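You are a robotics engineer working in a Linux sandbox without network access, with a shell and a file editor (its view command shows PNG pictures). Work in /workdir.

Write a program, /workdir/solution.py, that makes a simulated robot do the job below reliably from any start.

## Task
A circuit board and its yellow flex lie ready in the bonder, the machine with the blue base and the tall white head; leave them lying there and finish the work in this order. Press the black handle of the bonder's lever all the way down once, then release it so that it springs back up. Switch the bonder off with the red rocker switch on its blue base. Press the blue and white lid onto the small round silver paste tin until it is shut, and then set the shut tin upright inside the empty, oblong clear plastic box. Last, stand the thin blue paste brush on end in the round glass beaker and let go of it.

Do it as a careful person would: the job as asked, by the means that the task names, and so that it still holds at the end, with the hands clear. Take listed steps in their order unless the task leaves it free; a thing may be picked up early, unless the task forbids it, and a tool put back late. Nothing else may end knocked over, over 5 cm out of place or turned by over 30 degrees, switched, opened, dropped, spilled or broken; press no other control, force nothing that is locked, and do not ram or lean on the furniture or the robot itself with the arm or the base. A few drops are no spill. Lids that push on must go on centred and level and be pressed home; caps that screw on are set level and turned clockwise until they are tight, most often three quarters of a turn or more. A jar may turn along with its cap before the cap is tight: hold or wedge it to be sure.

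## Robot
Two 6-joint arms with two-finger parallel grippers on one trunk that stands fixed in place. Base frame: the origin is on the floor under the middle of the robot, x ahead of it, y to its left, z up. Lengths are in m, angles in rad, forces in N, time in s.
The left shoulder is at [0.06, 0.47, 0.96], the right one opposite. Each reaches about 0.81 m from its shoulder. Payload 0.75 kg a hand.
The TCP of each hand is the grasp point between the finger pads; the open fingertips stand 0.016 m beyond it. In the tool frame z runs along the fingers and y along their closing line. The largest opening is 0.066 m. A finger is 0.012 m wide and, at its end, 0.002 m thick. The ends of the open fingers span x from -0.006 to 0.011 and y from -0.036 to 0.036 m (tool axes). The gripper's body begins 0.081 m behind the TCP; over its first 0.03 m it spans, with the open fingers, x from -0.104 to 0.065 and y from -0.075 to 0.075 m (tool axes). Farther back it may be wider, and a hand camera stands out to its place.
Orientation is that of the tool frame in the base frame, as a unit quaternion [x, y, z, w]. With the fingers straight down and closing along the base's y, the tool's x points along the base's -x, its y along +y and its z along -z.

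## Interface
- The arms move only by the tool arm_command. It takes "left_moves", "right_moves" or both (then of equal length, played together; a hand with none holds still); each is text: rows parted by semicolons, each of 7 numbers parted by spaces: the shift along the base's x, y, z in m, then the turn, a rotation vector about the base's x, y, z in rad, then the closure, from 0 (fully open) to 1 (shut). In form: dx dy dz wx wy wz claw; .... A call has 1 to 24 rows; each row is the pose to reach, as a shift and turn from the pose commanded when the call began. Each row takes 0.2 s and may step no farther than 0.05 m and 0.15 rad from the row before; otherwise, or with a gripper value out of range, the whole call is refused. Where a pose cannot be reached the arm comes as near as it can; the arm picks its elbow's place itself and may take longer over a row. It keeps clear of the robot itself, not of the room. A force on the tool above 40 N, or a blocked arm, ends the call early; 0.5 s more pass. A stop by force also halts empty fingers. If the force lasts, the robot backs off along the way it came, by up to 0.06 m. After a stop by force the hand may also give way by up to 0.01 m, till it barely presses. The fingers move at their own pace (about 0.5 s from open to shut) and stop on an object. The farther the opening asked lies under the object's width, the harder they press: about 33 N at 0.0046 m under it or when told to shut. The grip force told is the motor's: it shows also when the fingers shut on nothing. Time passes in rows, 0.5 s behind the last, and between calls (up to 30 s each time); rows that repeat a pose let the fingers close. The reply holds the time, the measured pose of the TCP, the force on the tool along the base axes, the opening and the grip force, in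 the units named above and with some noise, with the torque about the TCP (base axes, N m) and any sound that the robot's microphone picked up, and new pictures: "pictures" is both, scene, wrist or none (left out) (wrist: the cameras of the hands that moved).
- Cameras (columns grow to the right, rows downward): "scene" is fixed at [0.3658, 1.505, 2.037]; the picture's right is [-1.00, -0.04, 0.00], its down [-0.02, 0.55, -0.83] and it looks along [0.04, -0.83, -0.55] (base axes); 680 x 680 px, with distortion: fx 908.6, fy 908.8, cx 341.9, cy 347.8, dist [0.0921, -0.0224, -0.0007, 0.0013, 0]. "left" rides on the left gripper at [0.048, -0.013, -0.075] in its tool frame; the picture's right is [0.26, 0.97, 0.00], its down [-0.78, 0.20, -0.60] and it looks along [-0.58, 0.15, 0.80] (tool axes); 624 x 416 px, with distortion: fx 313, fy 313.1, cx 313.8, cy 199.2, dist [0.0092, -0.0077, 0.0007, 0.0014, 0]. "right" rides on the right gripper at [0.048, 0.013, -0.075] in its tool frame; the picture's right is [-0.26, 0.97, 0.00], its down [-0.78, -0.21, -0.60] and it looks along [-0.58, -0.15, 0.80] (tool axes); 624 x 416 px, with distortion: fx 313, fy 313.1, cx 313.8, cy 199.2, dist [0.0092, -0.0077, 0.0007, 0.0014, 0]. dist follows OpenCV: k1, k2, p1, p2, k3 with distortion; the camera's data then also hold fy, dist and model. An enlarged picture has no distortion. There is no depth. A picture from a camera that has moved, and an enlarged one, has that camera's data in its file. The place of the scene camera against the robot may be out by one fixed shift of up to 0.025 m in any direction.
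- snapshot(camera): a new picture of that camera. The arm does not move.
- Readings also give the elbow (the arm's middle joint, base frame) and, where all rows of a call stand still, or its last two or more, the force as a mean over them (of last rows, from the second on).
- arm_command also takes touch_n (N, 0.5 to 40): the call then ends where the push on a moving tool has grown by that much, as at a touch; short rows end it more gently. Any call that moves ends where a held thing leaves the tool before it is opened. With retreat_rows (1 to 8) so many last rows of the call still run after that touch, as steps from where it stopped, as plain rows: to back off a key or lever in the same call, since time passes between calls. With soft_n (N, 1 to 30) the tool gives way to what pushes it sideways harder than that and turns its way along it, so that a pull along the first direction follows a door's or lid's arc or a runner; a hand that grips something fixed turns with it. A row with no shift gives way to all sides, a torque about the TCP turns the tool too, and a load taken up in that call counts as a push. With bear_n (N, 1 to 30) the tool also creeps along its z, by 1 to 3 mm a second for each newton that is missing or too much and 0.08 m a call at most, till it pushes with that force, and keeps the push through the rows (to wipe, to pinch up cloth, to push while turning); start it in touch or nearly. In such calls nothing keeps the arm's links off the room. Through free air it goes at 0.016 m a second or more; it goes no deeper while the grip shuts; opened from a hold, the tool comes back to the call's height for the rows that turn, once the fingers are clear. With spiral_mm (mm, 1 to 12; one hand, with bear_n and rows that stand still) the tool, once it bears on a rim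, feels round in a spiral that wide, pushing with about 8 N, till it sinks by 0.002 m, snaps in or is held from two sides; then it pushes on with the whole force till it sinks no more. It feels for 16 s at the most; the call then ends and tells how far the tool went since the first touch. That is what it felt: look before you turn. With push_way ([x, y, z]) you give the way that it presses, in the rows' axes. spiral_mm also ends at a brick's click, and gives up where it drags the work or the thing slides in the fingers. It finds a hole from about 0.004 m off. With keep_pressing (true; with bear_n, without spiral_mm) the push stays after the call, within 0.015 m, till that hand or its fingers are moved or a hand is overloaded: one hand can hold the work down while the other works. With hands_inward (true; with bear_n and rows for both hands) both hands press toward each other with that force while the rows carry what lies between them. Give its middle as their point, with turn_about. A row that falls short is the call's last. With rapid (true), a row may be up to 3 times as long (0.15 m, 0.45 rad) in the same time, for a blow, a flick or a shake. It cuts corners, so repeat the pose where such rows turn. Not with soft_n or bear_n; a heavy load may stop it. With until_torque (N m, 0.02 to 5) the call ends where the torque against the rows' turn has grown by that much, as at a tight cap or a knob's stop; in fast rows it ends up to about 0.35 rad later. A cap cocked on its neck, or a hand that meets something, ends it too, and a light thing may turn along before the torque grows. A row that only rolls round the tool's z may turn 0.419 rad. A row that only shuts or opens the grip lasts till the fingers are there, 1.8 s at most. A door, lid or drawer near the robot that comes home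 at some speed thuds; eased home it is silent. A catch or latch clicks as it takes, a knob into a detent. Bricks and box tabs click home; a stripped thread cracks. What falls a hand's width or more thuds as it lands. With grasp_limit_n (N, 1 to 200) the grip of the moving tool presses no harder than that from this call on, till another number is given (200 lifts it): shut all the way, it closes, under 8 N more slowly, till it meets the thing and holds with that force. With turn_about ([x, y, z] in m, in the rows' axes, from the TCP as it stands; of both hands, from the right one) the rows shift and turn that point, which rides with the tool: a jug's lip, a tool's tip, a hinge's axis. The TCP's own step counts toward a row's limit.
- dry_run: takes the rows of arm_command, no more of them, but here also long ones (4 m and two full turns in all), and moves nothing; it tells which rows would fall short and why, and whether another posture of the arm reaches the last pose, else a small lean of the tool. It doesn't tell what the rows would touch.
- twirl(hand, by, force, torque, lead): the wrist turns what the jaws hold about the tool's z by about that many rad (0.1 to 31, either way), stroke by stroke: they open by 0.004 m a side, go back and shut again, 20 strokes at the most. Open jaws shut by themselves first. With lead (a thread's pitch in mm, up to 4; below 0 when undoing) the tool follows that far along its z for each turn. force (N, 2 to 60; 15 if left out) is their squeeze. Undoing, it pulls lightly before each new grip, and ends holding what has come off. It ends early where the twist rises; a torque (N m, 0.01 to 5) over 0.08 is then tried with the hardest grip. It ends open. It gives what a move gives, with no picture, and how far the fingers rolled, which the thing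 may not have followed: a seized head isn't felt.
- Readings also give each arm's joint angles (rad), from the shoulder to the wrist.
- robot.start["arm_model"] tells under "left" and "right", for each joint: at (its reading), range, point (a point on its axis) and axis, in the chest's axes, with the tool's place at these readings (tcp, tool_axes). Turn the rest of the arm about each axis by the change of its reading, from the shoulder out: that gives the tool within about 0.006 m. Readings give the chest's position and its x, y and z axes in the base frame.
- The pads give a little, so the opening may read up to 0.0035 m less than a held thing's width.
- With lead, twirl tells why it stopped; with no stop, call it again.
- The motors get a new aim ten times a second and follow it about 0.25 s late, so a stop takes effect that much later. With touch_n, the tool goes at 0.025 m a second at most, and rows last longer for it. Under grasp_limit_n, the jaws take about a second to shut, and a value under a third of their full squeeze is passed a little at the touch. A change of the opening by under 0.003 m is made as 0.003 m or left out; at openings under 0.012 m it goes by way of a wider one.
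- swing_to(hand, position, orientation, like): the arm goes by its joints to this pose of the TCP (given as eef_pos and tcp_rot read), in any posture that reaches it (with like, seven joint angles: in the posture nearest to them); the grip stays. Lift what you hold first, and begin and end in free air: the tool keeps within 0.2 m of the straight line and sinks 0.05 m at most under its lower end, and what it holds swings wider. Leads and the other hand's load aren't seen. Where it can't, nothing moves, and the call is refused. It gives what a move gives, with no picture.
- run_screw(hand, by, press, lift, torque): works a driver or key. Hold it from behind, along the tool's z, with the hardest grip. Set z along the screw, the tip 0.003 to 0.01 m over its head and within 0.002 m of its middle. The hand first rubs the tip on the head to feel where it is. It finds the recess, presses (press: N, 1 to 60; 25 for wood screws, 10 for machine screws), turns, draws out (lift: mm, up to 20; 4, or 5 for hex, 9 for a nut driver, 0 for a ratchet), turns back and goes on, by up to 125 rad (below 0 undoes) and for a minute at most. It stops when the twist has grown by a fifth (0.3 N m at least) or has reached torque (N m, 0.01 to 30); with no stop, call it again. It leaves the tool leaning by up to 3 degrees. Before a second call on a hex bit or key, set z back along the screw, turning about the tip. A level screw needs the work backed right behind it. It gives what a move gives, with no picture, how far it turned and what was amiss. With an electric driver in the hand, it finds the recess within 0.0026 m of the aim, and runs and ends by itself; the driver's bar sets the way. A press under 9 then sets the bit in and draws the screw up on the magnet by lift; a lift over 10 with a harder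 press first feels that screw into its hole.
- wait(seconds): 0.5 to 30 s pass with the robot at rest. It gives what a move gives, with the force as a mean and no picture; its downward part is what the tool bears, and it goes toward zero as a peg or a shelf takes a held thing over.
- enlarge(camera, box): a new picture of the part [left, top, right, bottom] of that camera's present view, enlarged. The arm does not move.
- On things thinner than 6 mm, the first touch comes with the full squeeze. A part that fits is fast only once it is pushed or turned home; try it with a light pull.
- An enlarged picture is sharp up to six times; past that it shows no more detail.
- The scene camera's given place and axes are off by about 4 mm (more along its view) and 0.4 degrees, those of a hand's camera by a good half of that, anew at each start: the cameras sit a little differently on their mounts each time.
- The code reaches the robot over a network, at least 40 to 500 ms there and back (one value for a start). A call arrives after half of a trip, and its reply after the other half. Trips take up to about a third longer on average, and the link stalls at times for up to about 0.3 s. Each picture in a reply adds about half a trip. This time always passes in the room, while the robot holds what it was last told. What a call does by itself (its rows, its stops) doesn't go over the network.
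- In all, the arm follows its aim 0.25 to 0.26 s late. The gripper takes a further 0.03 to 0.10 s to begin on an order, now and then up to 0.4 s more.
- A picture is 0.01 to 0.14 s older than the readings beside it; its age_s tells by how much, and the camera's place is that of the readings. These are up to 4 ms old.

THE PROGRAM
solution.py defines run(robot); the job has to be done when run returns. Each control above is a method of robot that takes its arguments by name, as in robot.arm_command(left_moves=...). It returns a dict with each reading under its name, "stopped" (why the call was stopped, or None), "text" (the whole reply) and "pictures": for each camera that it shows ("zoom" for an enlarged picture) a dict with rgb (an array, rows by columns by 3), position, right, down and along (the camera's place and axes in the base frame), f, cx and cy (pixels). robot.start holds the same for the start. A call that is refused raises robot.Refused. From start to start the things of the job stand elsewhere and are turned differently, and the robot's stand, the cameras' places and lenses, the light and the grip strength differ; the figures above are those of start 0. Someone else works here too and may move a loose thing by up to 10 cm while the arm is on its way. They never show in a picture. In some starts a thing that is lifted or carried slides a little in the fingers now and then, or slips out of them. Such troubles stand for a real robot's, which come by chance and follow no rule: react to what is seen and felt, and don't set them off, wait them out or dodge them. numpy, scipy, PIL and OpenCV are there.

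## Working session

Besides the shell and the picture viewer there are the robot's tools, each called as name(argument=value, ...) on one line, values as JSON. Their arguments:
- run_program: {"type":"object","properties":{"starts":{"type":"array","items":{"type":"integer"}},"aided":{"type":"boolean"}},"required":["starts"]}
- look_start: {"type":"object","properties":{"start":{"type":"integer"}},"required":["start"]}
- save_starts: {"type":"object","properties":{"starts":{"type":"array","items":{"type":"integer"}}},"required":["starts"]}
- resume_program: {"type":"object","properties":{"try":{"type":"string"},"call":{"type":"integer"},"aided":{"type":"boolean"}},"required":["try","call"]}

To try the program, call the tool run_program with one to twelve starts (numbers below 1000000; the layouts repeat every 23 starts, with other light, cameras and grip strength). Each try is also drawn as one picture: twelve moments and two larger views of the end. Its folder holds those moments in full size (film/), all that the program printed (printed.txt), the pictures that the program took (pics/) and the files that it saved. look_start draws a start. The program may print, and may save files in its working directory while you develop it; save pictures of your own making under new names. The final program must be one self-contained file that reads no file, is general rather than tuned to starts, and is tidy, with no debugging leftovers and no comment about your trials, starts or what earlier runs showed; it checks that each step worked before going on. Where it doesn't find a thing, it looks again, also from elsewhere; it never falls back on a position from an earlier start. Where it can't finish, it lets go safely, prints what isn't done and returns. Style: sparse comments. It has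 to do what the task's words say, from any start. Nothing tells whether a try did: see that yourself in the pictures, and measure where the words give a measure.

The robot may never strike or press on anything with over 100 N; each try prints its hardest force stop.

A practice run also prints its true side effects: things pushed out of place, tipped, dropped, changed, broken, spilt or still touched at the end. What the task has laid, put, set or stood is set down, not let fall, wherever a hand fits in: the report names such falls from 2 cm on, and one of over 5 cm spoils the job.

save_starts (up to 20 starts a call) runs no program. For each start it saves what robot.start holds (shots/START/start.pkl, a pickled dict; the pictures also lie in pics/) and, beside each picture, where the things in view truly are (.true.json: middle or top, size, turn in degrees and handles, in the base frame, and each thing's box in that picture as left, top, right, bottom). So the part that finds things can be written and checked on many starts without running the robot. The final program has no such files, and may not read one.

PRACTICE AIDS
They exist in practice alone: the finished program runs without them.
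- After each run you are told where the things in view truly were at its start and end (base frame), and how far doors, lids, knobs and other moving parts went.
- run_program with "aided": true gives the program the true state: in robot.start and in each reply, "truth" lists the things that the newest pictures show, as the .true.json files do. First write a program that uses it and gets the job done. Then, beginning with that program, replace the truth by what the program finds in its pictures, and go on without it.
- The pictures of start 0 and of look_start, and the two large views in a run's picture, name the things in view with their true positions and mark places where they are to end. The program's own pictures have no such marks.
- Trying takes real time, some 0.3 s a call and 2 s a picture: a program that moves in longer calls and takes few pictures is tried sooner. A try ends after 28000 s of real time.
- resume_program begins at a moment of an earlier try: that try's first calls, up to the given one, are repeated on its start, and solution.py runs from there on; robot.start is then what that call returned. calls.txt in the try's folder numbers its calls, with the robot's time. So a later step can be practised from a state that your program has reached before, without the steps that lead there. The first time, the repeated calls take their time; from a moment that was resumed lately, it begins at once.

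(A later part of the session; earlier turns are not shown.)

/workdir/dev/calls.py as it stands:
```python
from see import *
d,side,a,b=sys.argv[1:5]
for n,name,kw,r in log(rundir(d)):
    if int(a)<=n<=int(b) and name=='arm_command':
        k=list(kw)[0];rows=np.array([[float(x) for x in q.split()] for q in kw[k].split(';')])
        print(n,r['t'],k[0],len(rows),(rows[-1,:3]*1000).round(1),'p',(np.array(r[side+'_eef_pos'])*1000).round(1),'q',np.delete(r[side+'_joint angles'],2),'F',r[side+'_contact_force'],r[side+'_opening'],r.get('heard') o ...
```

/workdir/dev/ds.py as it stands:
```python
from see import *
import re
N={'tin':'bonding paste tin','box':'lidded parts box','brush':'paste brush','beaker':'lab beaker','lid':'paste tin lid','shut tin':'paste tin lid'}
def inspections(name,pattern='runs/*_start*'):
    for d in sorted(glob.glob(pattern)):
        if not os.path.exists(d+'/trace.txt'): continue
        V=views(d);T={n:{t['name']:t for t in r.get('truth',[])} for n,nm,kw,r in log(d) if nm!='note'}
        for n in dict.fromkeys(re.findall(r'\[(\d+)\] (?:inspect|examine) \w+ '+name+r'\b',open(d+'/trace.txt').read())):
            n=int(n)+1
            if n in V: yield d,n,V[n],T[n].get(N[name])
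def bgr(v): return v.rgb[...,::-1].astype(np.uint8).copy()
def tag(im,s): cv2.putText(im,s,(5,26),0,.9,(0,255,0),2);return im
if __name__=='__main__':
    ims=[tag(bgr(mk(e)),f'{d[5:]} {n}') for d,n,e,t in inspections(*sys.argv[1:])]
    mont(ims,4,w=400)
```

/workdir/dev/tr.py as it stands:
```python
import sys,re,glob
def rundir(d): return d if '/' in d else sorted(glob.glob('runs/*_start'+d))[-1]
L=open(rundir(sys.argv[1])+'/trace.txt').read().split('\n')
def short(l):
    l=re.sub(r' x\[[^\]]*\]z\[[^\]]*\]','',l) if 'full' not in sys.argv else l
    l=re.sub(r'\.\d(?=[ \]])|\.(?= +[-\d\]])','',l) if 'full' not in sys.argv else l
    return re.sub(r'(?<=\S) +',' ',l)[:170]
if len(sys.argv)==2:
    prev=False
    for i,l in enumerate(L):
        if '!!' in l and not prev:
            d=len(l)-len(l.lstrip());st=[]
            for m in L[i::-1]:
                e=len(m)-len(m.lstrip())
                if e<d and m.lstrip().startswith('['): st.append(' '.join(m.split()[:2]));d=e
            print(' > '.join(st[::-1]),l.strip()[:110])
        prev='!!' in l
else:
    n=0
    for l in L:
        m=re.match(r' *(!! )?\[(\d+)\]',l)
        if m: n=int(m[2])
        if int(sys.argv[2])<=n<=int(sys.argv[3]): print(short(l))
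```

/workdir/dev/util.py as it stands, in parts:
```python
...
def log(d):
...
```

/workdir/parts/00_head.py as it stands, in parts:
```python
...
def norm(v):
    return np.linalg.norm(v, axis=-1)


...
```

```bash
cd /workdir; cat parts/60_robot.py
```

```text
# ---------------------------------------------------------------- looking about, picking up, setting down

# Shift, yaw and lean of the left hand's calibration poses, from its start; the right's are mirrored.
TOUR = [(0.0, -0.1, -0.08, 0.0, 0.0), (0.02, 0.0, -0.12, 0.1, 0.2), (-0.05, -0.07, -0.02, -0.5, 0.1),
        (0.02, 0.06, -0.05, 0.0, -0.1), (0.02, -0.12, -0.1, 0.5, 0.0), (0.01, -0.2, -0.11, -0.2, 0.1),
        (0.02, -0.3, -0.12, -0.1, 0.0), (0.03, -0.38, -0.12, -0.4, 0.25)]
LEANS, YAWS = np.arange(6) * 0.15, np.arange(-15, 16) * 0.2
PINCH_AT = {"lid": [0.0005 * Z], "tin": [0.004 * Z], "shut tin": [0.005 * Z],
            "brush": np.outer([0.022, 0.045, 0.068, -0.015, -0.055], X)}
WIDTH = {"lid": 2 * LID_RADIUS, "tin": 0.05, "shut tin": 2 * LID_RADIUS, "brush": 2 * BRUSH_RADIUS}
HOVER, OVER_ALL = 0.035, BEAKER_HEIGHT + 0.035
LIFT = {"lid": 0.03, "tin": 0.03, "shut tin": 0.07, "brush": OVER_ALL}
Plan = collections.namedtuple("Plan", "rating merit hand hold way")


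def pinches(name):
    """Tool poses in a thing's frame that pinch it with the ends of the fingers, each with its merit."""
    for lean in LEANS:
        tip = PAD * (1 + min(lean / 0.45, 1)) + FINGERTIP * Z
        for point, yaw in itertools.product(PINCH_AT[name], (0.0, np.pi) if name == "brush" else (0.0,)):
            merit = 1.5 * np.cos(lean) - 12 * norm(point - PINCH_AT[name][0])
            yield merit, (point - attitude(yaw, lean) @ tip, attitude(yaw, lean))


def gape(name):
    return min(round(WIDTH[name] + 0.025, 2), OPEN)


def tool_pose(hold, place, frame):
    return place + frame @ hold[0], frame @ hold[1]


def descents(place, yaws=YAWS, height=HOVER):
    """Ways, as poses of a thing from first to last, on which it comes straight down to a place."""
    return [[(place + height * Z, rot(Z * yaw)), (place, rot(Z * yaw))] for yaw in yaws]


def lying(name, place, yaw):
    return descents(place, [yaw] if name == "brush" else YAWS)


class Worker:
    """The robot's skills at this bench."""

    def __init__(self, robot):
        self.robot = robot
        self.left, self.right = self.hands = Hand(robot, "left"), Hand(robot, "right")
        self.left.other, self.right.other = self.right, self.left
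        self.room = Room(self.hands)
        self.scene_shift = np.zeros(3)

    @property
    def holder(self):
        return next((hand for hand in self.hands if hand.held), None)

    def scene(self):
        picture = self.robot.snapshot(camera="scene")["pictures"]["scene"]
        return View(picture, picture["position"] + self.scene_shift, camera_axes(picture))

    def park(self, hand):
        if not hand.parked:
            self.room.travel(hand, hand.home + hand.offsets)

    def go(self, hand, q):
        if q is None:
            raise Trouble(f"a pose is out of the {hand.side} arm's reach")
        self.park(hand.other)
        self.room.travel(hand, q)
        self.check_hold(hand)

    def calibrate(self, hand):
        """Calibrate an arm on a short tour, and give the views that it had."""
        pictures, angles = [self.robot.start["pictures"][hand.side]], [hand.home]
        home, mirror = hand.told.pose(hand.home)[0], 1 if hand is self.left else -1
        for x, y, z, yaw, lean in TOUR:
            hand.line(home + [x, y * mirror, z], attitude(yaw * mirror, lean), 0.03)
            pictures.append(hand.snapshot())
            angles.append(hand.angles)
        hand.calibrate_lens(pictures)
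        hand.calibrate_joints(pictures, np.array(angles))
        return list(map(hand.view, pictures, angles))

    def get_bearings(self):
        room, scene = self.room, self.scene()
        views = self.calibrate(self.right)
        self.right.line(*self.right.arm.pose(self.right.home + self.right.offsets)[:2], 0.03)
        views += self.calibrate(self.left)
        room.switch = locate_switch(views, 0.006)
        if room.switch is None:
            raise Trouble("the bonder's switch is not to be seen")
        room.yaw = bonder_yaw(views[len(TOUR) + 1:], room.switch)
        for spot in switch_spots(scene)[:1]:
            self.scene_shift = np.clip(room.switch - scene.on_plane(spot, room.switch), -0.05, 0.05)
        room.chart(views)

    def find_missing(self):
        for name in self.room.loose:
            if name not in (*self.room.things, self.left.held, self.right.held):
                self.find(name)

    def guesses(self, name):
        room = self.room
        if name in room.things:
            yield room.things[name]
            room.things.pop(name, None)
        yield from candidates(self.scene(), name, room)
        for y in np.arange(0, FIELD[0, 1], -0.15):
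            yield room.on_bonder([-0.14, y, -SWITCH_HEIGHT]), room.yaw

    def find(self, name):
        """Go and see where a loose thing is now; a new place has to be seen twice."""
        room = self.room
        for place, yaw in self.guesses(name):
            for distance in (0.24, 0.2):
                hand = min(self.hands, key=lambda h: norm(place - h.arm.shoulder) + 0.3 * norm(place - h.p))
                try:
                    self.go(hand, room.viewpoint(hand, outline_of(name, place, yaw), distance, above=OVER_ALL))
                    if name in room.survey(hand.look(), name):
                        guess, (place, yaw) = place, self.inspect(hand, name)
                        if norm(place - guess) < 0.02:
                            return place, yaw
                except Trouble:
                    continue
            room.things.pop(name, None)
        raise Trouble(f"the {name} is not to be found")

    def examine(self, hand, name, in_view):
        """Measure a thing closely where it is believed to be. Gives None if it is not there."""
        place, yaw = self.room.things[name]
        return measure(hand.look(outline_of(name, place, yaw)), name, place, yaw, in_view, NUDGES)

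    def inspect(self, hand, name, in_view=0.3):
        found = self.examine(hand, name, in_view)
        if not found:
            raise Trouble(f"the {name} is not where it was")
        self.room.things[name] = found
        return found

    def best_way(self, hand, name, hold, ways):
        """The rating of the best of the ways for a thing in that hold, and that way."""
        tin = self.room.things.get("tin")
        on_tin = tin is not None and norm((tin[0] - ways[0][-1][0])[:2]) < LID_RADIUS
        shapes = self.room.obstacles(hand, [name, "other arm"] + ["tin"] * int(on_tin))
        present = hand.axes

        def rating(way):
            poses = [tool_pose(hold, *pose) for pose in way]
            p, axes = poses[-1]
            value = self.room.rate(hand, poses[::-1] + [(p - 0.04 * axes[:, 2], axes)], shapes, gape(name))
            return value + 0.3 * (value > 0 and bool(hand.held) and norm(rotvec(axes @ present.T)) < 0.09)

        return max(((rating(way), way) for way in ways), key=lambda rated: rated[0])

    def workable(self, name, ways, among=None):
        """The plans with which a hand can go one of the ways, the best first."""
        if among is None:
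            among = [Plan(np.inf, merit, hand, hold, None) for hand in self.hands for merit, hold in pinches(name)]
        rated = [(plan, *self.best_way(plan.hand, name, plan.hold, ways)) for plan in among]
        return sorted((plan._replace(rating=min(plan.rating, rating), way=way) for plan, rating, way in rated if rating > 0),
                      key=lambda plan: -plan.rating - plan.merit)

    def fetch(self, name, goal):
        """Pick a thing up in a hold that suits the goal, if need be after laying it somewhere handier."""
        self.find_missing()
        if self.holder:
            return self.holder
        for _ in range(3):
            start = lying(name, *self.find(name))
            finishers = self.workable(name, goal())
            for plan in self.workable(name, start, finishers)[:1]:
                self.pick(plan.hand, name, plan.hold, plan.way)
                return plan.hand
            self.shift(name, lambda ways: self.workable(name, ways, finishers))
        raise Trouble(f"the {name} cannot be held as its goal needs")

    def free_places(self, name, near):
        """Ways down to free places on the bench, the nearest first."""
        room, body = self.room, body_of(name)
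        shapes = room.obstacles(self.left, (name, "other arm", "stand"))
        places = room.on_bonder(list(itertools.product((-0.18, -0.14, -0.1), np.arange(-0.85, 0, 0.04), [-SWITCH_HEIGHT])))
        for place in sorted(places, key=lambda spot: norm(spot - near)):
            for yaw in room.yaw + np.array([-2.1, -1.6, -1.1, 1.1, 1.6, 2.1] if name == "brush" else [0]):
                points = place + body[:, :3] @ rot(Z * yaw).T
                if min((shape(points) - body[:, 3]).min() for shape in shapes) > 0.02:
                    yield lying(name, place, yaw)

    def shift(self, name, suits):
        place, yaw = self.room.things[name]
        takers = self.workable(name, lying(name, place, yaw))
        for ways in self.free_places(name, place) if takers else ():
            for _, _, hand, hold, way in self.workable(name, ways, takers)[:1] if len(suits(ways)) > 1 else ():
                self.pick(hand, name, hold, self.best_way(hand, name, hold, lying(name, place, yaw))[1])
                self.carry(hand, way)
                self.set_down(hand, way[-1])
                return
        raise Trouble(f"the {name} is out of reach")

    def pick(self, hand, name, hold, way):
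        room, (planned, frame) = self.room, way[-1]

        def look_again():
            found = self.inspect(hand, name, 0.2)
            if norm(found[0] - planned) > 0.025:
                raise Trouble(f"the {name} has moved")
            return found

        p, axes = tool_pose(hold, planned, frame)
        hand.grip(gape(name))
        self.go(hand, room.posture(hand, p - 0.04 * axes[:, 2], axes))
        room.survey(hand.look())
        if room.clearance(hand, hand.solve(p, axes), room.obstacles(hand, (name, "tin")), gape(name), True) < -0.003:
            raise Trouble(f"something is too close to the {name}")
        for height, within in ((0.025, 0.003), (0.016, 0.002) if name == "brush" else (0.004, 0.0015)):
            place, yaw = look_again()
            frame = rot(Z * yaw) if name == "brush" else frame
            p, axes = tool_pose(hold, place, frame)
            hand.settle(p + height * Z, axes, within)
        if name == "brush":
            hand.touch_down(p, axes)
            room.things[name] = place + Z * (hand.p - p), yaw
        else:
            hand.line(tool_pose(hold, look_again()[0], frame)[0] - 0.001 * Z, axes, free=False)
        place = look_again()[0]
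        hand.grip(0.0)
        place = place + hand.axes[:, 1] * ((hand.p - place) @ hand.axes[:, 1])
        hand.held, hand.hold = name, ((hand.p - place) @ frame, frame.T @ hand.axes)
        del room.things[name]
        self.lift(hand, LIFT[name])

    def lift(self, hand, height):
        """Raise the load straight up by that much, or as far as there is room."""
        self.check_hold(hand)
        p, axes, shapes = hand.p, hand.axes, self.room.obstacles(hand)
        for rise in np.linspace(height, 0.03, 5):
            q = self.room.posture(hand, p + rise * Z, axes)
            if q is not None and self.room.clearance(hand, q, shapes, round(hand.opening, 2)) > 0.015:
                break
        hand.line(p + rise * Z, axes)
        self.check_hold(hand)

    def check_hold(self, hand):
        name = hand.held
        if name and not WIDTH[name] - 0.006 < hand.opening < WIDTH[name] + 0.004:
            self.forget_load(hand)
            raise Trouble(f"the {name} is not in the fingers")

    def forget_load(self, hand):
        place, frame = hand.held_pose
        self.room.things[hand.held] = np.r_[place[:2], self.room.height], bearing(frame[:, 0])
        hand.held = None

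    def remeasure(self, hand):
        """See how a round thing lies in the fingers now."""
        place, frame = hand.held_pose
        view = hand.look(place + (1.4 * OUTLINE[hand.held] + HEIGHT[hand.held] * Z) @ frame.T, at_load=True)
        fit = best_fit((fit_rim(view, hand.held, place + 0.007 * hand.axes @ shift, rot(tilt * hand.axes[:, 1]) @ frame, 0.15)
                        for tilt in (0, 0.25, -0.25, 0.5, -0.5) for shift in (0 * Z, Z, -Z, X, -X)), 0.5)
        if not fit:
            raise Trouble(f"the {hand.held} has shifted in the fingers")
        hand.hold = (hand.p - fit.place) @ fit.axes, fit.axes.T @ hand.axes

    def way_to(self, hand, goal):
        rating, way = self.best_way(hand, hand.held, hand.hold, goal())
        if rating < 0:
            raise Trouble(f"the {hand.held} cannot be brought to its place in this hold")
        return way

    def look_past_load(self, hand, name, goal):
        """Look for a thing about its last place without setting the load down."""
        room, place = self.room, self.room.things[name][0]
        over = hand.solve(*tool_pose(hand.hold, *self.way_to(hand, goal)[0]), False)
        for side in (0, 0.08, -0.08):
            self.go(hand, room.viewpoint(hand, place + side * Y + circle(0.1), 0.22, toward=over))
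            if name in room.survey(hand.look()):
                return
        del room.things[name]
        raise Trouble(f"the {name} is not where it was")

    def bring(self, hand, name, goal):
        """Carry the load to just over its place on or in the named thing, and see that that is there."""
        room = self.room
        for _ in range(4):
            way = self.way_to(hand, goal)
            if name == "tin":
                over = hand.solve(*tool_pose(hand.hold, *way[0]), False)
                rim = room.things[name][0] + TIN_HEIGHT * Z + circle(1.25 * TIN_RADIUS)
                self.go(hand, room.viewpoint(hand, rim, 0.125, (), over, facing=(0.5 * Z,)))
            if name != "tin" or self.still_there(hand, name, 0.6):
                self.carry(hand, self.way_to(hand, goal))
                measured = room.things[name]
                if self.still_there(hand, name, 0.15):
                    if name == "tin" and norm(room.things[name][0] - measured[0]) < 0.005:
                        room.things[name] = measured
                    return self.way_to(hand, goal)
            if name not in room.survey(hand.look()):
                self.look_past_load(hand, name, goal)
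        raise Trouble(f"the {name} does not keep its place")

    def still_there(self, hand, name, in_view):
        place = self.room.things[name][0]
        try:
            return norm(self.inspect(hand, name, in_view)[0] - place) < 0.025
        except Trouble:
            return False

    def carry(self, hand, way):
        self.go(hand, hand.solve(*tool_pose(hand.hold, *way[0]), False))

    def set_down(self, hand, pose, back=0.04):
        p, axes = tool_pose(hand.hold, *pose)
        hand.settle(p + 0.014 * Z, axes, 0.002)
        self.check_hold(hand)
        hand.touch_down(p, axes)
        if hand.p[2] > p[2] + 0.025:
            raise Trouble(f"something is in the way of the {hand.held}")
        self.let_go(hand, back)

    def let_go(self, hand, back=0.04):
        name, p, axes = hand.held, hand.p, hand.axes
        self.forget_load(hand)
        hand.grip(gape(name))
        hand.line(p - back * axes[:, 2], axes)
```

```bash
cd /workdir; cat parts/70_job.py
```

```text
# ---------------------------------------------------------------- the job

BRUSH_LEAN = 0.4


class Job(Worker):
    def __init__(self, robot):
        super().__init__(robot)
        self.lever_pressed = False
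        self.marks_when_on = None
        self.tin_carried = self.brush_carried = False

    def nearest(self, point):
        return min(self.hands, key=lambda hand: norm(point - hand.arm.shoulder))

    def see_handle(self, hand, toward):
        room, rest = self.room, self.room.on_bonder(HANDLE)
        points = room.on_bonder(HANDLE + list(itertools.product([0], (-0.06, 0, 0.06), (-0.02, 0.02))))
        for distance in (0.18, 0.24, 0.14):
            self.go(hand, room.viewpoint(hand, points, distance, (0.6, 0.9, 1.2), toward, facing=()))
            handle = fit_handle(hand.look(), rest, room.yaw)
            if handle is not None:
                return handle
        raise Trouble("the lever's handle is not seen in its raised place")

    def work_lever(self):
        room = self.room
        handle, sideways = room.on_bonder(HANDLE), heading(room.yaw + np.pi / 2)
        hand, lever = self.nearest(handle), handle - room.on_bonder(PIVOT)
        shapes, underside = room.obstacles(hand, ("handle", "other arm")), np.array([0.016, 0, -0.018])

        def pose(angle, axes):
            """The shut fingers lie across the top of the handle."""
            top = handle - lever + rot(-sideways * angle) @ lever + HANDLE_RADIUS * Z
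            return top - 0.01 * sideways - axes @ underside, axes

        def posture(angle):
            return hand.solve(*pose(angle, axes), False)

        axes = max((attitude(room.yaw + turn, np.pi / 2 - 0.2) for turn in np.arange(-3, 5) * 0.1),
                   key=lambda a: room.rate(hand, [pose(t, a) for t in np.linspace(-0.03, LEVER_TRAVEL, 9)], shapes, 0.0))
        top = pose(0, axes)[0]
        before = hand.solve(top + 0.02 * Z - 0.07 * axes[:, 2], axes, False)
        hand.grip(0.0)
        if not self.lever_pressed:
            handle = self.see_handle(hand, before)
            self.go(hand, before)
            above = pose(0, axes)[0] + 0.012 * Z
            hand.settle(above, axes, 0.003)
            try:
                hand.follow([posture(angle) for angle in np.arange(0, 0.85, 0.04)], free=False)
                ramp = zip(np.linspace(0.85, LEVER_TRAVEL, 20), np.linspace(1, 10, 20))
                hand.push([(posture(angle), force) for angle, force in ramp], underside)
                for force in (14, 18, 22, 26):
                    height = hand.p[2]
                    hand.push([(posture(LEVER_TRAVEL), force)] * 3, underside)
                    if force > 14 and abs(hand.p[2] - height) < 0.001 and height < pose(LEVER_TRAVEL, axes)[0][2] + 0.01:
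                        self.lever_pressed = True
                        break
                hand.push([(posture(LEVER_TRAVEL), force) for force in (12, 8, 4, 0)], underside)
            finally:
                hand.follow([posture(angle) for angle in np.arange(LEVER_TRAVEL, 0, -0.04)
                             if pose(angle, axes)[0][2] > hand.p[2]] + [hand.solve(above, axes, False), before], free=False)
        if not self.lever_pressed:
            raise Trouble("the lever did not come to its stop")
        self.see_handle(hand, before)

    def switch_off(self):
        room, hand = self.room, self.nearest(self.room.switch)
        face, tip = room.switch + 0.003 * Z, PAD + FINGERTIP * Z
        shapes = room.obstacles(hand, ("base", "other arm"))
        axes = max((attitude(room.yaw + turn, lean) for turn in (0, -0.3, 0.3) for lean in (0.15, 0.3, 0.45)),
                   key=lambda a: room.rate(hand, [(face - a @ (tip + back * Z), a) for back in (0, 0.04)], shapes) - 3 * a[2, 2])
        over = face - axes @ (tip + 0.04 * Z)

        def read_marks():
            for back in (0, 0.02, 0.04):
                hand.settle(over - back * axes[:, 2], axes, 0.003)
                hand.grip(OPEN)
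                marks = switch_marks(hand.look(face + circle(0.025)), face)
                if marks:
                    return marks[0], marks[1] - marks[0]
            raise Trouble("the marks on the switch are not to be seen")

        self.go(hand, room.posture(hand, over, axes))
        off, toward_on = read_marks()
        self.marks_when_on = self.marks_when_on or norm(toward_on)
        for inward in (0.001, -0.002, 0.004):
            p = off + inward * unit(toward_on) - axes @ tip
            hand.grip(0.0)
            hand.settle(p + 0.012 * Z, axes, 0.0015)
            hand.heard = ""
            hand.line(p - 0.004 * Z, axes, 0.004, free=False)
            hand.push([(hand.q, force) for force in (2, 4, 6, 8, 8, 8, 4, 0)], tip)
            hand.line(p + 0.015 * Z, axes, free=False)
            off, toward_on = read_marks()
            if "click" in hand.heard or norm(toward_on) > 1.1 * self.marks_when_on:
                return
        raise Trouble("the switch did not go over")

    def shut_tin(self):
        room = self.room
        hand = self.fetch("lid", self.onto_tin)
        for hardest in (20, 25, 25):
            self.remeasure(hand)
            seat, frame = self.bring(hand, "tin", self.onto_tin)[-1]
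            self.line_up(hand, seat + 0.011 * Z, frame, 0.0008)
            if self.press_home(hand, seat, frame, hardest):
                hand.relax()
                self.let_go(hand)
                del room.things["lid"]
                room.things["shut tin"] = room.things.pop("tin")
                room.loose = ["shut tin", "box", "brush", "beaker"]
                return
            hand.line(hand.p + 0.03 * Z, hand.axes, free=False)
            self.check_hold(hand)
        raise Trouble("the lid does not go home")

    def line_up(self, hand, place, frame, within):
        for _ in range(4):
            self.check_hold(hand)
            self.remeasure(hand)
            if norm((hand.held_pose[0] - place) * [1, 1, 0.3]) < within:
                return
            hand.settle(*tool_pose(hand.hold, place, frame), 0.8 * within)

    def press_home(self, hand, seat, frame, hardest):
        hand.heard = ""
        for _ in range(3):
            hand.line(*tool_pose(hand.hold, seat + 0.005 * Z, frame), 0.004, free=False)
            miss = hand.held_pose[0] - seat
            if norm(miss[:2]) < 0.001 or miss[2] < 0.004:
                break
        q, middle = hand.q, (LID_HEIGHT * Z - hand.hold[0]) @ hand.hold[1]
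        for force in range(5, hardest + 1, 5):
            snapped = "snap" in hand.heard
            if not hand.push([(q, force - 2.5), (q, force), (q, force)], middle) or snapped:
                break
        self.check_hold(hand)
        self.remeasure(hand)
        place, axes = hand.held_pose
        hand.push([(q, share * force) for share in (0.5, 0.25, 0.1)], middle)
        return "snap" in hand.heard or abs(place[2] - seat[2]) < 0.002 and norm(axes[:2, 2]) < 0.06

    def tin_in_box(self):
        (box, yaw), (tin, _) = self.room.things["box"], self.room.things["shut tin"]
        return np.all(np.abs((tin - box) @ rot(Z * yaw)) < np.r_[BOX_HALF - 0.015, 0.02])

    def box_tin(self):
        room = self.room
        if "lid" in room.loose:
            self.shut_tin()
        if self.tin_carried and not self.holder:
            self.find("box")
            self.find("shut tin")
            if self.tin_in_box():
                return
        self.tin_carried = True
        hand = self.fetch("shut tin", self.into_box)
        self.remeasure(hand)
        left_behind = measure(hand.look(), "tin", np.r_[hand.held_pose[0][:2], room.height], 0.0, 0.25)
        if left_behind:
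            room.things["tin"] = left_behind
            room.loose[:1] = "lid", "tin"
            hand.held, hand.hold = "lid", (hand.hold[0] - (SHUT_HEIGHT - LID_HEIGHT) * Z, hand.hold[1])
            raise Trouble("the lid has come off")
        over, floor = self.bring(hand, "box", self.into_box)
        self.line_up(hand, *over, 0.002)
        self.set_down(hand, floor, 0.085)
        self.inspect(hand, "shut tin")
        self.inspect(hand, "box")
        if not self.tin_in_box():
            raise Trouble("the tin is not in the box")

    def side_views(self, watcher, frame):
        """Views of what is over the beaker, across the brush's plane, each lined up on the beaker's rim."""
        room = self.room
        foot = room.things["beaker"][0]
        rim = foot + BEAKER_HEIGHT * Z
        points = np.vstack([foot + circle(0.05, 20), outline_of("beaker", foot)[::2],
                            np.linspace(foot, foot + 0.29 * unit(Z + frame[:, 0]), 60)])
        for distance, slope in ((None, 0), (0.36, 0.5), (0.44, 0.7), (0.3, 0.3)):
            if distance:
                watcher.grip(OPEN)
                room.travel(watcher, room.viewpoint(watcher, points, distance, (0.1, 0.3, 0.5, 0.7, 0.9), None, OVER_ALL,
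                                                    (slope * Z, 0.65 * frame[:, 1])))
            beaker = not watcher.parked and self.examine(watcher, "beaker", 0.5)
            if beaker:
                view = watcher.look(points)
                view.position += rim - view.on_plane(view.pixels(beaker[0] + BEAKER_HEIGHT * Z), rim, frame[:, 1])
                yield view

    def watch_brush(self, hand):
        """See with the other hand's camera that the beaker is there, and how the brush lies in the fingers."""
        self.check_hold(hand)
        place, frame = hand.held_pose
        pinch = hand.p + hand.axes @ (PAD + 0.01 * Z)
        for view in self.side_views(hand.other, frame):
            fit = fit_brush(view, place + BRUSH_RADIUS * frame[:, 2], frame[:, 0], frame[:, 1], 0.5)
            if fit and norm(np.cross(fit.place - pinch, fit.axes)) < 0.025:
                frame = turn_onto(frame[:, 0], fit.axes) @ frame
                hand.hold = (hand.p - fit.place) @ frame + BRUSH_RADIUS * Z, frame.T @ hand.axes
                return
        raise Trouble("the brush and the beaker are not seen together")

    def brush_stands(self, view):
        """Whether the view shows the brush leaning on the beaker's rim from inside."""
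        floor = self.room.things["beaker"][0] + BEAKER_FLOOR * Z
        for side in circle(1, 12):
            axis = unit(Z + 0.6 * side)
            middle = floor - (BEAKER_RADIUS - 0.008) * side + BRUSH_END * axis
            fit = fit_brush(view, middle, axis, unit(np.cross(axis, np.cross(axis, middle - view.position))))
            if fit and fit.in_view > 0.6 and norm(fit.place - middle) < 0.015:
                return True
        return False

    def stand_brush(self):
        room = self.room
        foot = self.find("beaker")[0]
        if self.brush_carried and not self.holder:
            room.things["brush"], room.standing = (foot, 0.0), True
            hand = self.nearest(foot)
            self.go(hand, room.viewpoint(hand, np.vstack([foot + circle(0.03), foot + 0.2 * Z + circle(0.09)]), 0.36,
                                         above=OVER_ALL, facing=(0.4 * Z,)))
            room.standing = self.brush_stands(hand.look())
            if room.standing:
                return
            del room.things["brush"]
        hand = self.fetch("brush", self.into_beaker)
        self.carry(hand, self.way_to(hand, self.into_beaker))
        self.brush_carried = True
        for _ in range(4):
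            self.watch_brush(hand)
            over, bottom = self.way_to(hand, self.into_beaker)
            if norm(hand.held_pose[0] - over[0]) > 0.03 or norm(rotvec(hand.held_pose[1] @ over[1].T)) > 0.25:
                self.carry(hand, [over])
                continue
            hand.settle(*tool_pose(hand.hold, *over), 0.003)
            hand.line(*tool_pose(hand.hold, *bottom), 0.008, free=False)
            self.watch_brush(hand)
            place, frame = hand.held_pose
            end = place + frame @ [-BRUSH_END, 0, BRUSH_RADIUS] - room.things["beaker"][0]
            if norm(end[:2]) < BEAKER_RADIUS and end[2] < BEAKER_FLOOR + 0.02:
                hand.line(hand.p - max(end[2] - BEAKER_FLOOR, 0.001) * Z, hand.axes, free=False)
                self.let_go(hand, 0.06)
                room.things["brush"], room.standing = room.things["beaker"], True
                if any(map(self.brush_stands, self.side_views(hand.other, frame))):
                    return
                raise Trouble("the brush did not stay in the beaker")
            hand.line(*tool_pose(hand.hold, *over))
        raise Trouble("the brush does not go into the beaker")

    def onto_tin(self):
        return descents(self.room.things["tin"][0] + (SHUT_HEIGHT - LID_HEIGHT) * Z)

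    def into_box(self):
        place, yaw = self.room.things["box"]
        yaws = [yaw + side * np.pi / 2 + turn for side in (-1, 1) for turn in (-0.2, 0, 0.2)]
        return descents(place + BOX_FLOOR * Z, yaws, BOX_HEIGHT + 0.015)

    def into_beaker(self):
        """The brush goes in bristles up, and ends all but leaning on the rim."""
        place, ways = self.room.things["beaker"][0], []
        back = BEAKER_RADIUS - 0.016 - (BEAKER_HEIGHT - BEAKER_FLOOR) * np.tan(BRUSH_LEAN)
        for yaw in np.copysign(np.arange(0.4, 1.5, 0.2), -place[1]):
            frame = rot(Z * yaw) @ rot(Y * (BRUSH_LEAN - np.pi / 2))
            ends = (place + (BEAKER_HEIGHT + 0.025) * Z - 0.005 * heading(yaw),
                    place + BEAKER_FLOOR * Z + back * heading(yaw))
            ways.append([(end + frame @ [BRUSH_END, 0, -BRUSH_RADIUS], frame) for end in ends])
        return ways

    def recover(self):
        """Set down what is held, and lift the hands off the bench."""
        for hand in self.hands if self.room.switch is not None else ():
            self.check_hold(hand)
            if hand.held:
                self.put_aside(hand)
            if hand.p[2] < self.room.height + 0.04:
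                hand.grip(min(hand.opening + 0.02, OPEN))
                hand.line(hand.p - 0.04 * hand.axes[:, 2], hand.axes, free=False)

    def put_aside(self, hand):
        lowest = (hand.p + hand.load[:, :3] @ hand.axes.T)[:, 2].min()
        if self.room.clearance(hand, hand.q, self.room.obstacles(hand), round(hand.opening, 2)) < 0.01:
            self.lift(hand, max(self.room.height + LIFT[hand.held] - lowest, 0.03))
        for ways in self.free_places(hand.held, hand.p):
            rating, way = self.best_way(hand, hand.held, hand.hold, ways)
            if rating > 0:
                self.carry(hand, way)
                self.set_down(hand, way[-1])
                return
        raise Trouble(f"there is no place to set the {hand.held} down")


def attempt(robot, action, times, between=None):
    for _ in range(times):
        try:
            action()
            return True
        except (Trouble, robot.Refused, LookupError, ValueError, cv2.error) as trouble:
            print(f"Trouble: {trouble}")
            if between:
                attempt(robot, between, 3)
    return False


def run(robot):
    job = Job(robot)
    steps = [("find the bonder", job.get_bearings), ("press and release the lever", job.work_lever),
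             ("switch the bonder off", job.switch_off), ("shut the tin", job.shut_tin),
             ("set the tin in the box", job.box_tin), ("stand the brush in the beaker", job.stand_brush)]
    while steps and attempt(robot, steps[0][1], 5, job.recover):
        steps.pop(0)
    for hand in job.hands if job.room.switch is not None else ():
        attempt(robot, functools.partial(job.park, hand), 2)
    print("Not done: " + "; ".join(label for label, _ in steps) if steps else "All steps are done.")
```

```bash
cd /workdir; python3 dev/tr.py 97 98 140 | cut -c1-260; python3 dev/calls.py 97 left 116 126 | cut -c1-400
```

```text
 [99] let_go right
  [99] forget_load right
[101] box_tin
 [101] fetch shut tin .
  [101] find_missing
  [101] find shut tin
   [101] travel right q0.92,0.60,0.98,-0.22,1.11,0.47
   [103] survey . shut tin
    -> (shut tin)
   [103] inspect right shut tin
    [103] examine right shut tin 0.300
     -> ([495 81 851] -0.009)
    -> ([495 81 851] -0.009)
   -> ([495 81 851] -0.009)
  [104] pick left shut tin ([ 3 0 21]) (([495 81 886]) ([495 81 851]))
   [105] travel right q0.00,-0.34,1.61,0.02,1.89,-0.04
   [107] travel left q-0.74,0.85,0.74,0.05,1.41,-0.34
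   [110] survey .
    -> (shut tin)
   [110] inspect left shut tin 0.200
    [110] examine left shut tin 0.200
     -> ([498 81 850] -0.009)
    -> ([498 81 850] -0.009)
   [112] inspect left shut tin 0.200
    [112] examine left shut tin 0.200
     -> ([498 81 849] -0.009)
    -> ([498 81 849] -0.009)
   [114] inspect left shut tin 0.200
    [114] examine left shut tin 0.200
     -> ([498 81 850 ] -0.009)
    -> ([498 81 850 ] -0.009)
   [116] inspect left shut tin 0.200
    [116] examine left shut tin 0.200
     -> ([499 81 849] -0.009)
    -> ([499 81 849] -0.009)
   [118] lift left 0.070
    -> None held ([497 82 913]) hold [ 2 -0 18 ] 0.0541 click
   -> None held ([497 82 913]) hold [ 2 -0 18 ] 0.0541 click
  -> left
 [119] remeasure left
  -> None held ([497 82 914]) hold [ 2 -0 17] 0.0541 click
 [121] bring left box .
  [121] carry left (([411 203 926 ]) ([411 203 851 ]))
   [121] travel left q-0.58,0.36,1.47,-0.16,1.31,1.65
    !! [122] Trouble('left arm: stopped in row 5 (left hand): the force on the tool passed its limit at 40 N (the readings are from after the stop); the commanded pose is
   !! [122] Trouble('left arm: stopped in row 5 (left hand): the force on the tool passed its limit at 40 N (the readings are from after the stop); the commanded pose is 
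  !! [122] Trouble('left arm: stopped in row 5 (left hand): the force on the tool passed its limit at 40 N (the readings are from after the stop); the commanded pose is n
 !! [122] Trouble('left arm: stopped in row 5 (left hand): the force on the tool passed its limit at 40 N (the readings are from after the stop); the commanded pose is no
[122] recover
 [122] put_aside left
  [122] carry left (([391 69 885 ]) ([391 69 850 ]))
   [122] travel left q-0.82,0.61,1.20,-0.13,1.25,1.01
    -> None held ([391 69 879]) hold [ 2 -0 17] 0.0541 click
   -> None held ([391 69 879]) hold [ 2 -0 17] 0.0541 click
  [123] set_down left ([391 69 850 ])
   [129] let_go left 0.040
    [129] forget_load left
[131] box_tin
 [131] find box
  [131] travel left q-0.58,0.19,1.36,0.00,1.59,0.86
  [133] survey . box
   -> (shut tin box brush)
  [133] inspect left box
   [133] examine left box 0.300
    -> ([411 205 850] 2.525)
   -> ([411 205 850] 2.525)
  -> ([411 205 850] 2.525)
 [134] find shut tin
  [134] travel left q-0.75,0.32,1.41,0.00,1.42,0.92
  [136] survey . shut tin
   -> (shut tin brush)
  [136] inspect left shut tin
   [136] examine left shut tin 0.300
    -> ([390 68 849] -1.797)
   -> ([390 68 849] -1.797)
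  -> ([390 68 849] -1.797)
 [137] tin_in_box
  -> False
 [137] fetch shut tin .
  [137] find_missing
  [137] find shut tin
   [137] travel left q-0.71,0.36,1.26,-0.21,1.38,0.98
   [139] survey . shut tin
    -> (shut tin brush)
   [139] inspect left shut tin
    [139] examine left shut tin 0.300
     -> ([390 68 849] -1.797)
    -> ([390 68 849] -1.797)
   -> ([390 68 849] -1.797)
  [140] pick left shut tin ([ 4 0 21 ]) (([390 68 884]) ([390 68 849]))
116 244.4 l 4 [ 0.5 -0.3 -4.8] p [506.1  87.  865.5] q [ 0.73  0.91  0.77 -0.07  1.38  0.36] F [-13.1, 11.5, -5.0] 0.066  
118 247.0 l 3 [0. 0. 0.] p [505.9  87.  866.3] q [ 0.73  0.91  0.77 -0.07  1.38  0.36] F [-8.9, 8.0, -0.9] 0.0541  
119 249.9 l 9 [-2.6  1.8 67.1] p [504.6  88.4 930.3] q [ 0.73  0.92  0.54 -0.07  1.62  0.35] F [13.2, -13.5, 2.8] 0.0541  
122 253.0 l 24 [-90.7 118.8   4.1] p [502.   96.2 931.6] q [ 0.72  0.88  0.61 -0.05  1.6   0.23] F [-16.5, 14.7, -2.8] 0.0541  stopped in row 5 (left hand): the force on the tool passed its limit a
123 257.0 l 15 [-105.2  -22.5  -24.4] p [396.   74.3 895.9] q [ 0.82  0.63  1.19  0.13  1.31 -1.  ] F [0.6, -0.8, -2.6] 0.0541  
124 258.8 l 5 [  0.2  -0.4 -19. ] p [396.5  73.3 881.2] q [ 0.82  0.64  1.21  0.12  1.26 -1.01] F [-11.4, 11.7, -3.6] 0.0541  
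125 260.8 l 5 [-0.2  0.3 -5.3] p [396.1  74.8 874.7] q [ 0.82  0.64  1.24  0.12  1.24 -1.01] F [-3.1, 4.7, -2.1] 0.0541  
126 262.7 l 5 [ 0.1 -0.1 -6.5] p [395.4  73.1 868. ] q [ 0.82  0.65  1.24  0.12  1.22 -1.01] F [0.1, -0.8, -2.1] 0.0541  
```

```bash
cd /workdir; cat dev/calls.py; ls runs/015_start97; sed -n 120,124p runs/015_start97/calls.txt | cut -c1-1500; cat dev/rec.py
```

```text
from see import *
d,side,a,b=sys.argv[1:5]
for n,name,kw,r in log(rundir(d)):
    if int(a)<=n<=int(b) and name=='arm_command':
        k=list(kw)[0];rows=np.array([[float(x) for x in q.split()] for q in kw[k].split(';')])
        print(n,r['t'],k[0],len(rows),(rows[-1,:3]*1000).round(1),'p',(np.array(r[side+'_eef_pos'])*1000).round(1),'q',np.delete(r[side+'_joint angles'],2),'F',r[side+'_contact_force'],r[side+'_opening'],r.get('heard') or '',(r['stopped'] or '')[:70],*[l[:150] for l in r['text'].split('\n') if l.split(':')[0] not in r and 'stopped' not in l])
calls.txt
film
film.png
log.pkl
pics
printed.txt
solution.py
trace.txt
120 250.2 s enlarge
121 250.8 s snapshot
122 253.0 s arm_command
123 257.0 s arm_command
124 258.8 s arm_command


class Recorder:
    def __init__(self, robot):
        import pickle
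        self.robot, self.start, self.Refused, self.n = robot, robot.start, robot.Refused, 0
        self.f = open('log.pkl', 'wb')
        self.dump('start', {}, robot.start)

    def dump(self, name, kw, r):
        import pickle
        r = {k: v for k, v in r.items() if k != 'pictures'} | {'pictures': {c: {k: v for k, v in p.items() if k != 'rgb'} for c, p in r['pictures'].items()}}
        pickle.dump((self.n, name, kw, r), self.f); self.f.flush()

    def note(self, **kw):
        self.dump('note', kw, {'pictures': {}})

    def __getattr__(self, name):
        def call(**kw):
            self.n += 1
            r = getattr(self.robot, name)(**kw)
            self.dump(name, kw, r)
            return r
        return call
```

```bash
cd /workdir; ls runs/015_start97/film; cat dev/trace.py; cat dev/rep.py
```

```text
00_0s.png
01_12s.png
02_37s.png
03_56s.png
04_107s.png
05_137s.png
06_174s.png
07_204s.png
08_253s.png
09_297s.png
10_372s.png
11_421s.png


def _trace():
    import time
    out = open('trace.txt', 'w'); depth = [0]
    np.set_printoptions(precision=1, suppress=True, linewidth=200)
    def fmt(v):
        if isinstance(v, Hand): return v.side
        if isinstance(v, np.ndarray): return str(v * 1000) if v.shape == (3,) else ('q' + ','.join('%.2f' % x for x in v) if v.shape == (6,) else 'x' + str(v[:, 0] * 100) + 'z' + str(v[:, 2] * 100) if v.shape == (3, 3) else '.')
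        if isinstance(v, (tuple, list)): return '(' + ' '.join(map(fmt, v[:5])) + ')'
        if isinstance(v, (float, np.floating)): return '%.3f' % v
        if isinstance(v, (str, bool, int, np.bool_)) or v is None: return str(v)
        return '.'
    def wrap_(cls, name):
        f = getattr(cls, name)
        def g(self, *a, **k):
            print(' ' * depth[0] + f'[{_rec[0].n}] {name}', *map(fmt, a), file=out, flush=True); depth[0] += 1
            try:
                r = f(self, *a, **k)
                h = a[0] if a and isinstance(a[0], Hand) and a[0].held else None
                if r is not None or h: print(' ' * depth[0] + f'-> {fmt(r)}', *(('held', fmt(h.held_pose), 'hold', fmt(h.hold[0]), h.opening, h.heard) if h else ()), file=out, flush=True)
                return r
            except Exception as e:
                print(' ' * depth[0] + f'!! [{_rec[0].n}] {e!r}', file=out, flush=True); raise
            finally: depth[0] -= 1
        setattr(cls, name, g)
    quiet = ('other', 'nearest', 'best_way', 'workable', 'guesses', 'free_places', 'onto_tin', 'into_box', 'into_beaker', 'check_hold', 'park', 'go', 'scene', 'way_to')
    for cls in (Worker, Job):
        for name, f in list(vars(cls).items()):
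            if callable(f) and name[0] != '_' and name not in quiet: wrap_(cls, name)
    wrap_(Room, 'survey'); wrap_(Room, 'travel')
    look = Hand.look
    def look2(self, *a, **k):
        v = look(self, *a, **k); _rec[0].note(view=self.side, position=v.position, axes=v.axes, free=np.packbits(v.free > 0), things=dict(_rec[1].room.things), switch=_rec[1].room.switch,
            yaw=_rec[1].room.yaw, hands=[{k: x for k, x in vars(h).items() if k not in ('robot', 'told', 'arm', 'other')} | {'shoulder': h.arm.shoulder} for h in _rec[1].hands]); return v
    Hand.look = look2
    init = Job.__init__
    def init2(self, robot): init(self, robot); _rec.append(self)
    Job.__init__ = init2


_rec, _run = [], run


def run(robot):
    _rec.append(Recorder(robot)); _trace(); _run(_rec[0])
from ds import *
import subprocess
for d in sorted(glob.glob('runs/%s_start*'%sys.argv[1])):
    t=open(d+'/trace.txt').read();c=lambda s:len(re.findall(r'\] '+s,t))
    print(d[9:],'press',c('press_home'),'pick',c('pick'),'shift',c('shift'),'watch',c('watch_brush'),'past',c('look_past'),'aside',c('put_aside'),'find',c('find '),'none',len(re.findall(r'examine.*\n(?!\s*-> \()',t)),
      [(n,r['heard']) for n,nm,kw,r in log(d) if r.get('heard') not in (None,'','click','snap')],[(n,r['stopped'][:40]) for n,nm,kw,r in log(d) if r.get('stopped')])
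    print(subprocess.run(['python3','dev/tr.py',d.split('start')[1]],capture_output=True,text=True).stdout[:900],end='') if '!!' in t else 0
```

```bash
cd /workdir; cat > dev/fr.py <<'E'
from see import *
import glob
rows=[]
for d in sorted(glob.glob('runs/01[345]_start*')):
    prev=None
    for n,name,kw,r in log(d):
        if name=='arm_command':
            s=list(kw)[0].split('_')[0]
            f=np.array(r[s+'_contact_force']);q=np.delete(r[s+'_joint angles'],2)
            rows.append((np.linalg.norm(f),q[2],d,n,r[s+'_eef_pos'][2],r['stopped']))
            if d.endswith('97') and n==122: print(r['text']); print(kw[s+'_moves'].replace(';','\n'))
rows.sort(key=lambda x:-x[0])
for r in rows[:25]: print(r)
q=np.array([r[1] for r in rows]); f=np.array([r[0] for r in rows])
for a in np.arange(0.4,1.2,0.05):
    m=(q>=a)&(q<a+.05)
    if m.any(): print(round(a,2),m.sum(),np.percentile(f[m],[50,90,100]).round(1))
E
python3 dev/fr.py
```

```text
t: 253.0
left_eef_pos: [0.502, 0.0962, 0.9316]
left_tcp_rot: [0.243, 0.969, 0.011, 0.037]
left_contact_force: [-16.5, 14.7, -2.8]
left_moment: [0.08, 0.24, -0.05]
left_opening: 0.0541
left_finger_force: 22.7
left_joint angles: [0.721, 0.878, 0.0, 0.609, -0.052, 1.599, 0.225]
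left_elbow: [0.262, 0.2931, 1.1059]
right_eef_pos: [0.2986, -0.4686, 1.1652]
right_tcp_rot: [-0.003, 1.0, 0.001, 0.003]
right_contact_force: [-0.8, -0.4, -0.3]
right_moment: [0.05, -0.07, 0.04]
right_opening: 0.0657
right_finger_force: 0.0
right_joint angles: [0.003, -0.342, 0.0, 1.566, 0.002, 1.913, 0.0]
right_elbow: [0.0151, -0.4699, 1.263]
left joints allow a turn about the tool's z of: [3.142, -2.793]
chest position: [-0.0001, -0.0001, 0.96]
chest axes: [[1.0, 0.0, 0.0], [0.0, 1.0, 0.0], [0.0, 0.0, 1.0]]
stops so far: 1, the hardest at 40 N
stopped in row 5 (left hand): the force on the tool passed its limit at 40 N (the readings are from after the stop); the commanded pose is now the measured one
-0.000592 0.000738 -0.003660 0.005996 0.005166 -0.000873 1.000000
-0.000592 0.000738 -0.003660 0.005996 0.005166 -0.000873 1.000000
-0.003797 0.008489 0.010017 0.006561 0.007223 -0.120396 1.000000
-0.007363 0.015873 0.015213 0.015859 0.018799 -0.241464 1.000000
-0.011388 0.023439 0.020189 0.023053 0.029707 -0.362441 1.000000
-0.015870 0.031168 0.024933 0.028179 0.039774 -0.483303 1.000000
-0.020805 0.039040 0.029432 0.031285 0.048827 -0.604023 1.000000
-0.026190 0.047036 0.033675 0.032424 0.056693 -0.724574 1.000000
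-0.032018 0.055136 0.037651 0.031658 0.063195 -0.844926 1.000000
-0.038283 0.063321 0.041349 0.029055 0.068160 -0.965047 1.000000
-0.044979 0.071571 0.044759 0.024695 0.071408 -1.084904 1.000000
-0.052096 0.079868 0.047872 0.018665 0.072761 -1.204461 1.000000
-0.059627 0.088192 0.050677 0.011061 0.072040 -1.323680 1.000000
-0.067560 0.096524 0.053167 0.001991 0.069062 -1.442520 1.000000
-0.075885 0.104847 0.055333 -0.008426 0.063642 -1.560936 1.000000
-0.084592 0.113141 0.057166 -0.020061 0.055594 -1.678881 1.000000
-0.093667 0.121389 0.058660 -0.032773 0.044729 -1.796301 1.000000
-0.093667 0.121389 0.058660 -0.032773 0.044729 -1.796301 1.000000
-0.091745 0.119846 0.017353 -0.047606 0.084306 -1.796366 1.000000
-0.092500 0.120233 -0.007592 -0.048159 0.084299 -1.797288 1.000000
-0.092500 0.120233 -0.007592 -0.048159 0.084299 -1.797288 1.000000
-0.092500 0.120233 -0.007592 -0.048159 0.084299 -1.797288 1.000000
-0.092500 0.120233 -0.007592 -0.048159 0.084299 -1.797288 1.000000
-0.090715 0.118790 0.004145 -0.037856 0.057908 -1.801524 1.000000
(np.float64(38.64246368957342), np.float64(0.543), 'runs/014_start22', 228, 0.9833, None)
(np.float64(33.69599382715993), np.float64(0.785), 'runs/015_start93', 142, 0.9048, None)
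(np.float64(31.32075988861062), np.float64(0.707), 'runs/013_start13', 153, 0.9032, None)
(np.float64(31.209934315855264), np.float64(0.826), 'runs/013_start13', 103, 0.8763, None)
(np.float64(30.90711892105118), np.float64(0.843), 'runs/014_start15', 105, 0.9216, None)
(np.float64(30.752723456630633), np.float64(0.742), 'runs/015_start97', 108, 0.9087, None)
(np.float64(30.578096736062562), np.float64(0.962), 'runs/014_start21', 109, 0.8781, None)
(np.float64(29.94077487307234), np.float64(0.646), 'runs/015_start92', 162, 0.9994, None)
(np.float64(29.71918572235787), np.float64(0.716), 'runs/013_start14', 79, 0.8865, None)
(np.float64(29.69595932109283), np.float64(0.853), 'runs/013_start11', 113, 0.9186, None)
(np.float64(29.609795676431137), np.float64(0.766), 'runs/015_start92', 107, 0.9208, None)
(np.float64(29.012583476829498), np.float64(1.689), 'runs/014_start22', 140, 0.8808, None)
(np.float64(28.731515797117282), np.float64(0.791), 'runs/013_start9', 97, 0.8842, None)
(np.float64(28.67071676815911), np.float64(0.791), 'runs/013_start13', 169, 0.8696, None)
(np.float64(28.552232837380686), np.float64(0.775), 'runs/015_start101', 110, 0.9097, None)
(np.float64(27.443396291275615), np.float64(0.803), 'runs/014_start12', 153, 0.865, None)
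(np.float64(27.402919552485642), np.float64(0.906), 'runs/014_start20', 179, 1.1316, None)
(np.float64(27.03664180330094), np.float64(0.813), 'runs/015_start101', 98, 0.876, None)
(np.float64(26.76378149664206), np.float64(1.583), 'runs/015_start92', 44, 1.0863, None)
(np.float64(26.70318333083155), np.float64(0.548), 'runs/014_start16', 180, 0.9746, None)
(np.float64(26.6782683096186), np.float64(1.609), 'runs/015_start96', 46, 1.0809, None)
(np.float64(26.600751869073175), np.float64(0.719), 'runs/015_start101', 81, 0.9456, None)
(np.float64(26.43217736017977), np.float64(0.785), 'runs/013_start13', 167, 0.8702, None)
(np.float64(26.356213688616197), np.float64(0.794), 'runs/015_start95', 82, 0.8709, None)
(np.float64(26.31387466717891), np.float64(0.909), 'runs/015_start99', 106, 0.9057, None)
0.45 2 [17.3 22.5 23.9]
0.5 10 [18.7 27.9 38.6]
0.55 3 [15.4 15.7 15.8]
0.6 2 [26.1 29.2 29.9]
0.65 16 [11.1 24.6 25. ]
0.7 44 [15.2 24.1 31.3]
0.75 82 [16.8 24.9 33.7]
0.8 80 [14.5 24.4 31.2]
0.85 86 [11.5 21.7 29.7]
0.9 115 [12.2 20.2 27.4]
0.95 120 [10.2 20.1 30.6]
1.0 70 [ 9.7 19.1 23.9]
1.05 88 [11.  20.9 23.4]
1.1 132 [ 8.1 19.2 23.3]
1.15 102 [10.7 20.  23.5]
```

View /workdir/runs/015_start97/film/08_253s.png

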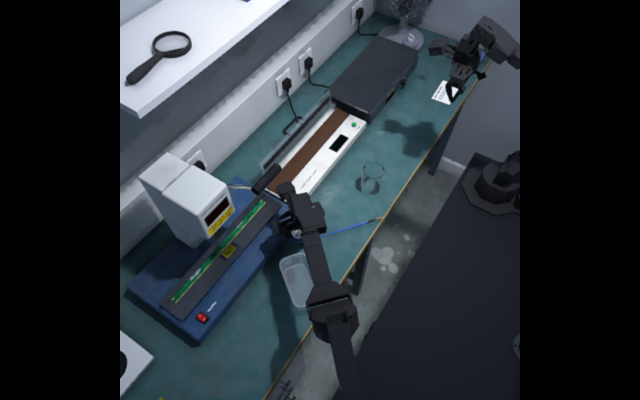

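```bash
cd /workdir; cat dev/t_plan.py; cat dev/ed.py; cat dev/build.sh
```

```text
from t_rim import *
N={'tin':'bonding paste tin','box':'lidded parts box','brush':'paste brush','beaker':'lab beaker'}
class R: pass
def world(s):
    T={t['name']:t for c in ('scene','left','right') for t in json.load(open(f'shots/{s}/pics/000_{c}.true.json'))['things']}
    r=R();r.start=pickle.load(open(f'shots/{s}/start.pkl','rb'));w=Job(r);room=w.room
    room.switch=np.array(T['bonder heater switch']['centre'])+Z*.002
    for n,k in N.items(): room.things[n]=(np.r_[T[k]['centre'][:2],.85],np.radians(T[k]['yaw']))
    room.things['lid']=(room.on_bonder([-.065,-.48,-.058]),0)
    return w
if __name__=='__main__':
  for s in range(int(sys.argv[1]),int(sys.argv[2])):
    w=world(s);room=w.room;out=f'{s:2d}';t=time.time()
    for n,goal in (('lid',w.onto_tin),('shut tin',w.into_box),('brush',w.into_beaker)):
        if n=='shut tin': room.things[n]=room.things.pop('tin');del room.things['lid']
        if n=='brush': del room.things['shut tin']
        f=w.workable(n,goal());o=w.workable(n,lying(n,*room.things[n]),f)
        out+=f' | {n} {len(f)} {len(o)}'
        if o:
            r,h,hold,way=o[0];g=w.best_way(h,n,hold,goal())[1];q=room.posture(h,*tool_pose(hold,*way[-1]));q2=room.posture(h,*tool_pose(hold,*g[-1]))
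            out+=f' {h.side[0]} {r:.1f} l{np.arccos(-hold[1][2,2]):.2f} e{q[2]-.196:.2f}'
            if n=='brush': out+=f' flip{hold[1][1,1]<0} y{bearing(g[0][1][:,0]):.1f} {q2[3:]}'
    print(out,'%.0fs'%(time.time()-t),flush=True)
def sub(p,*pairs):
    p='/workdir/parts/'+p if '/' not in p else p
    s=open(p).read()
    for a,b in pairs:
        if isinstance(a,tuple):
            i=s.index(a[0]);j=s.index(a[1],i) if a[1] else len(s);s=s[:i]+b+s[j:]
        else:
            assert a in s,a
            s=s.replace(a,b)
    open(p,'w').write(s)
cd /workdir; cat parts/[0-9]*.py dev/rec.py "$@" > solution.py; python3 -c "import solution"
```

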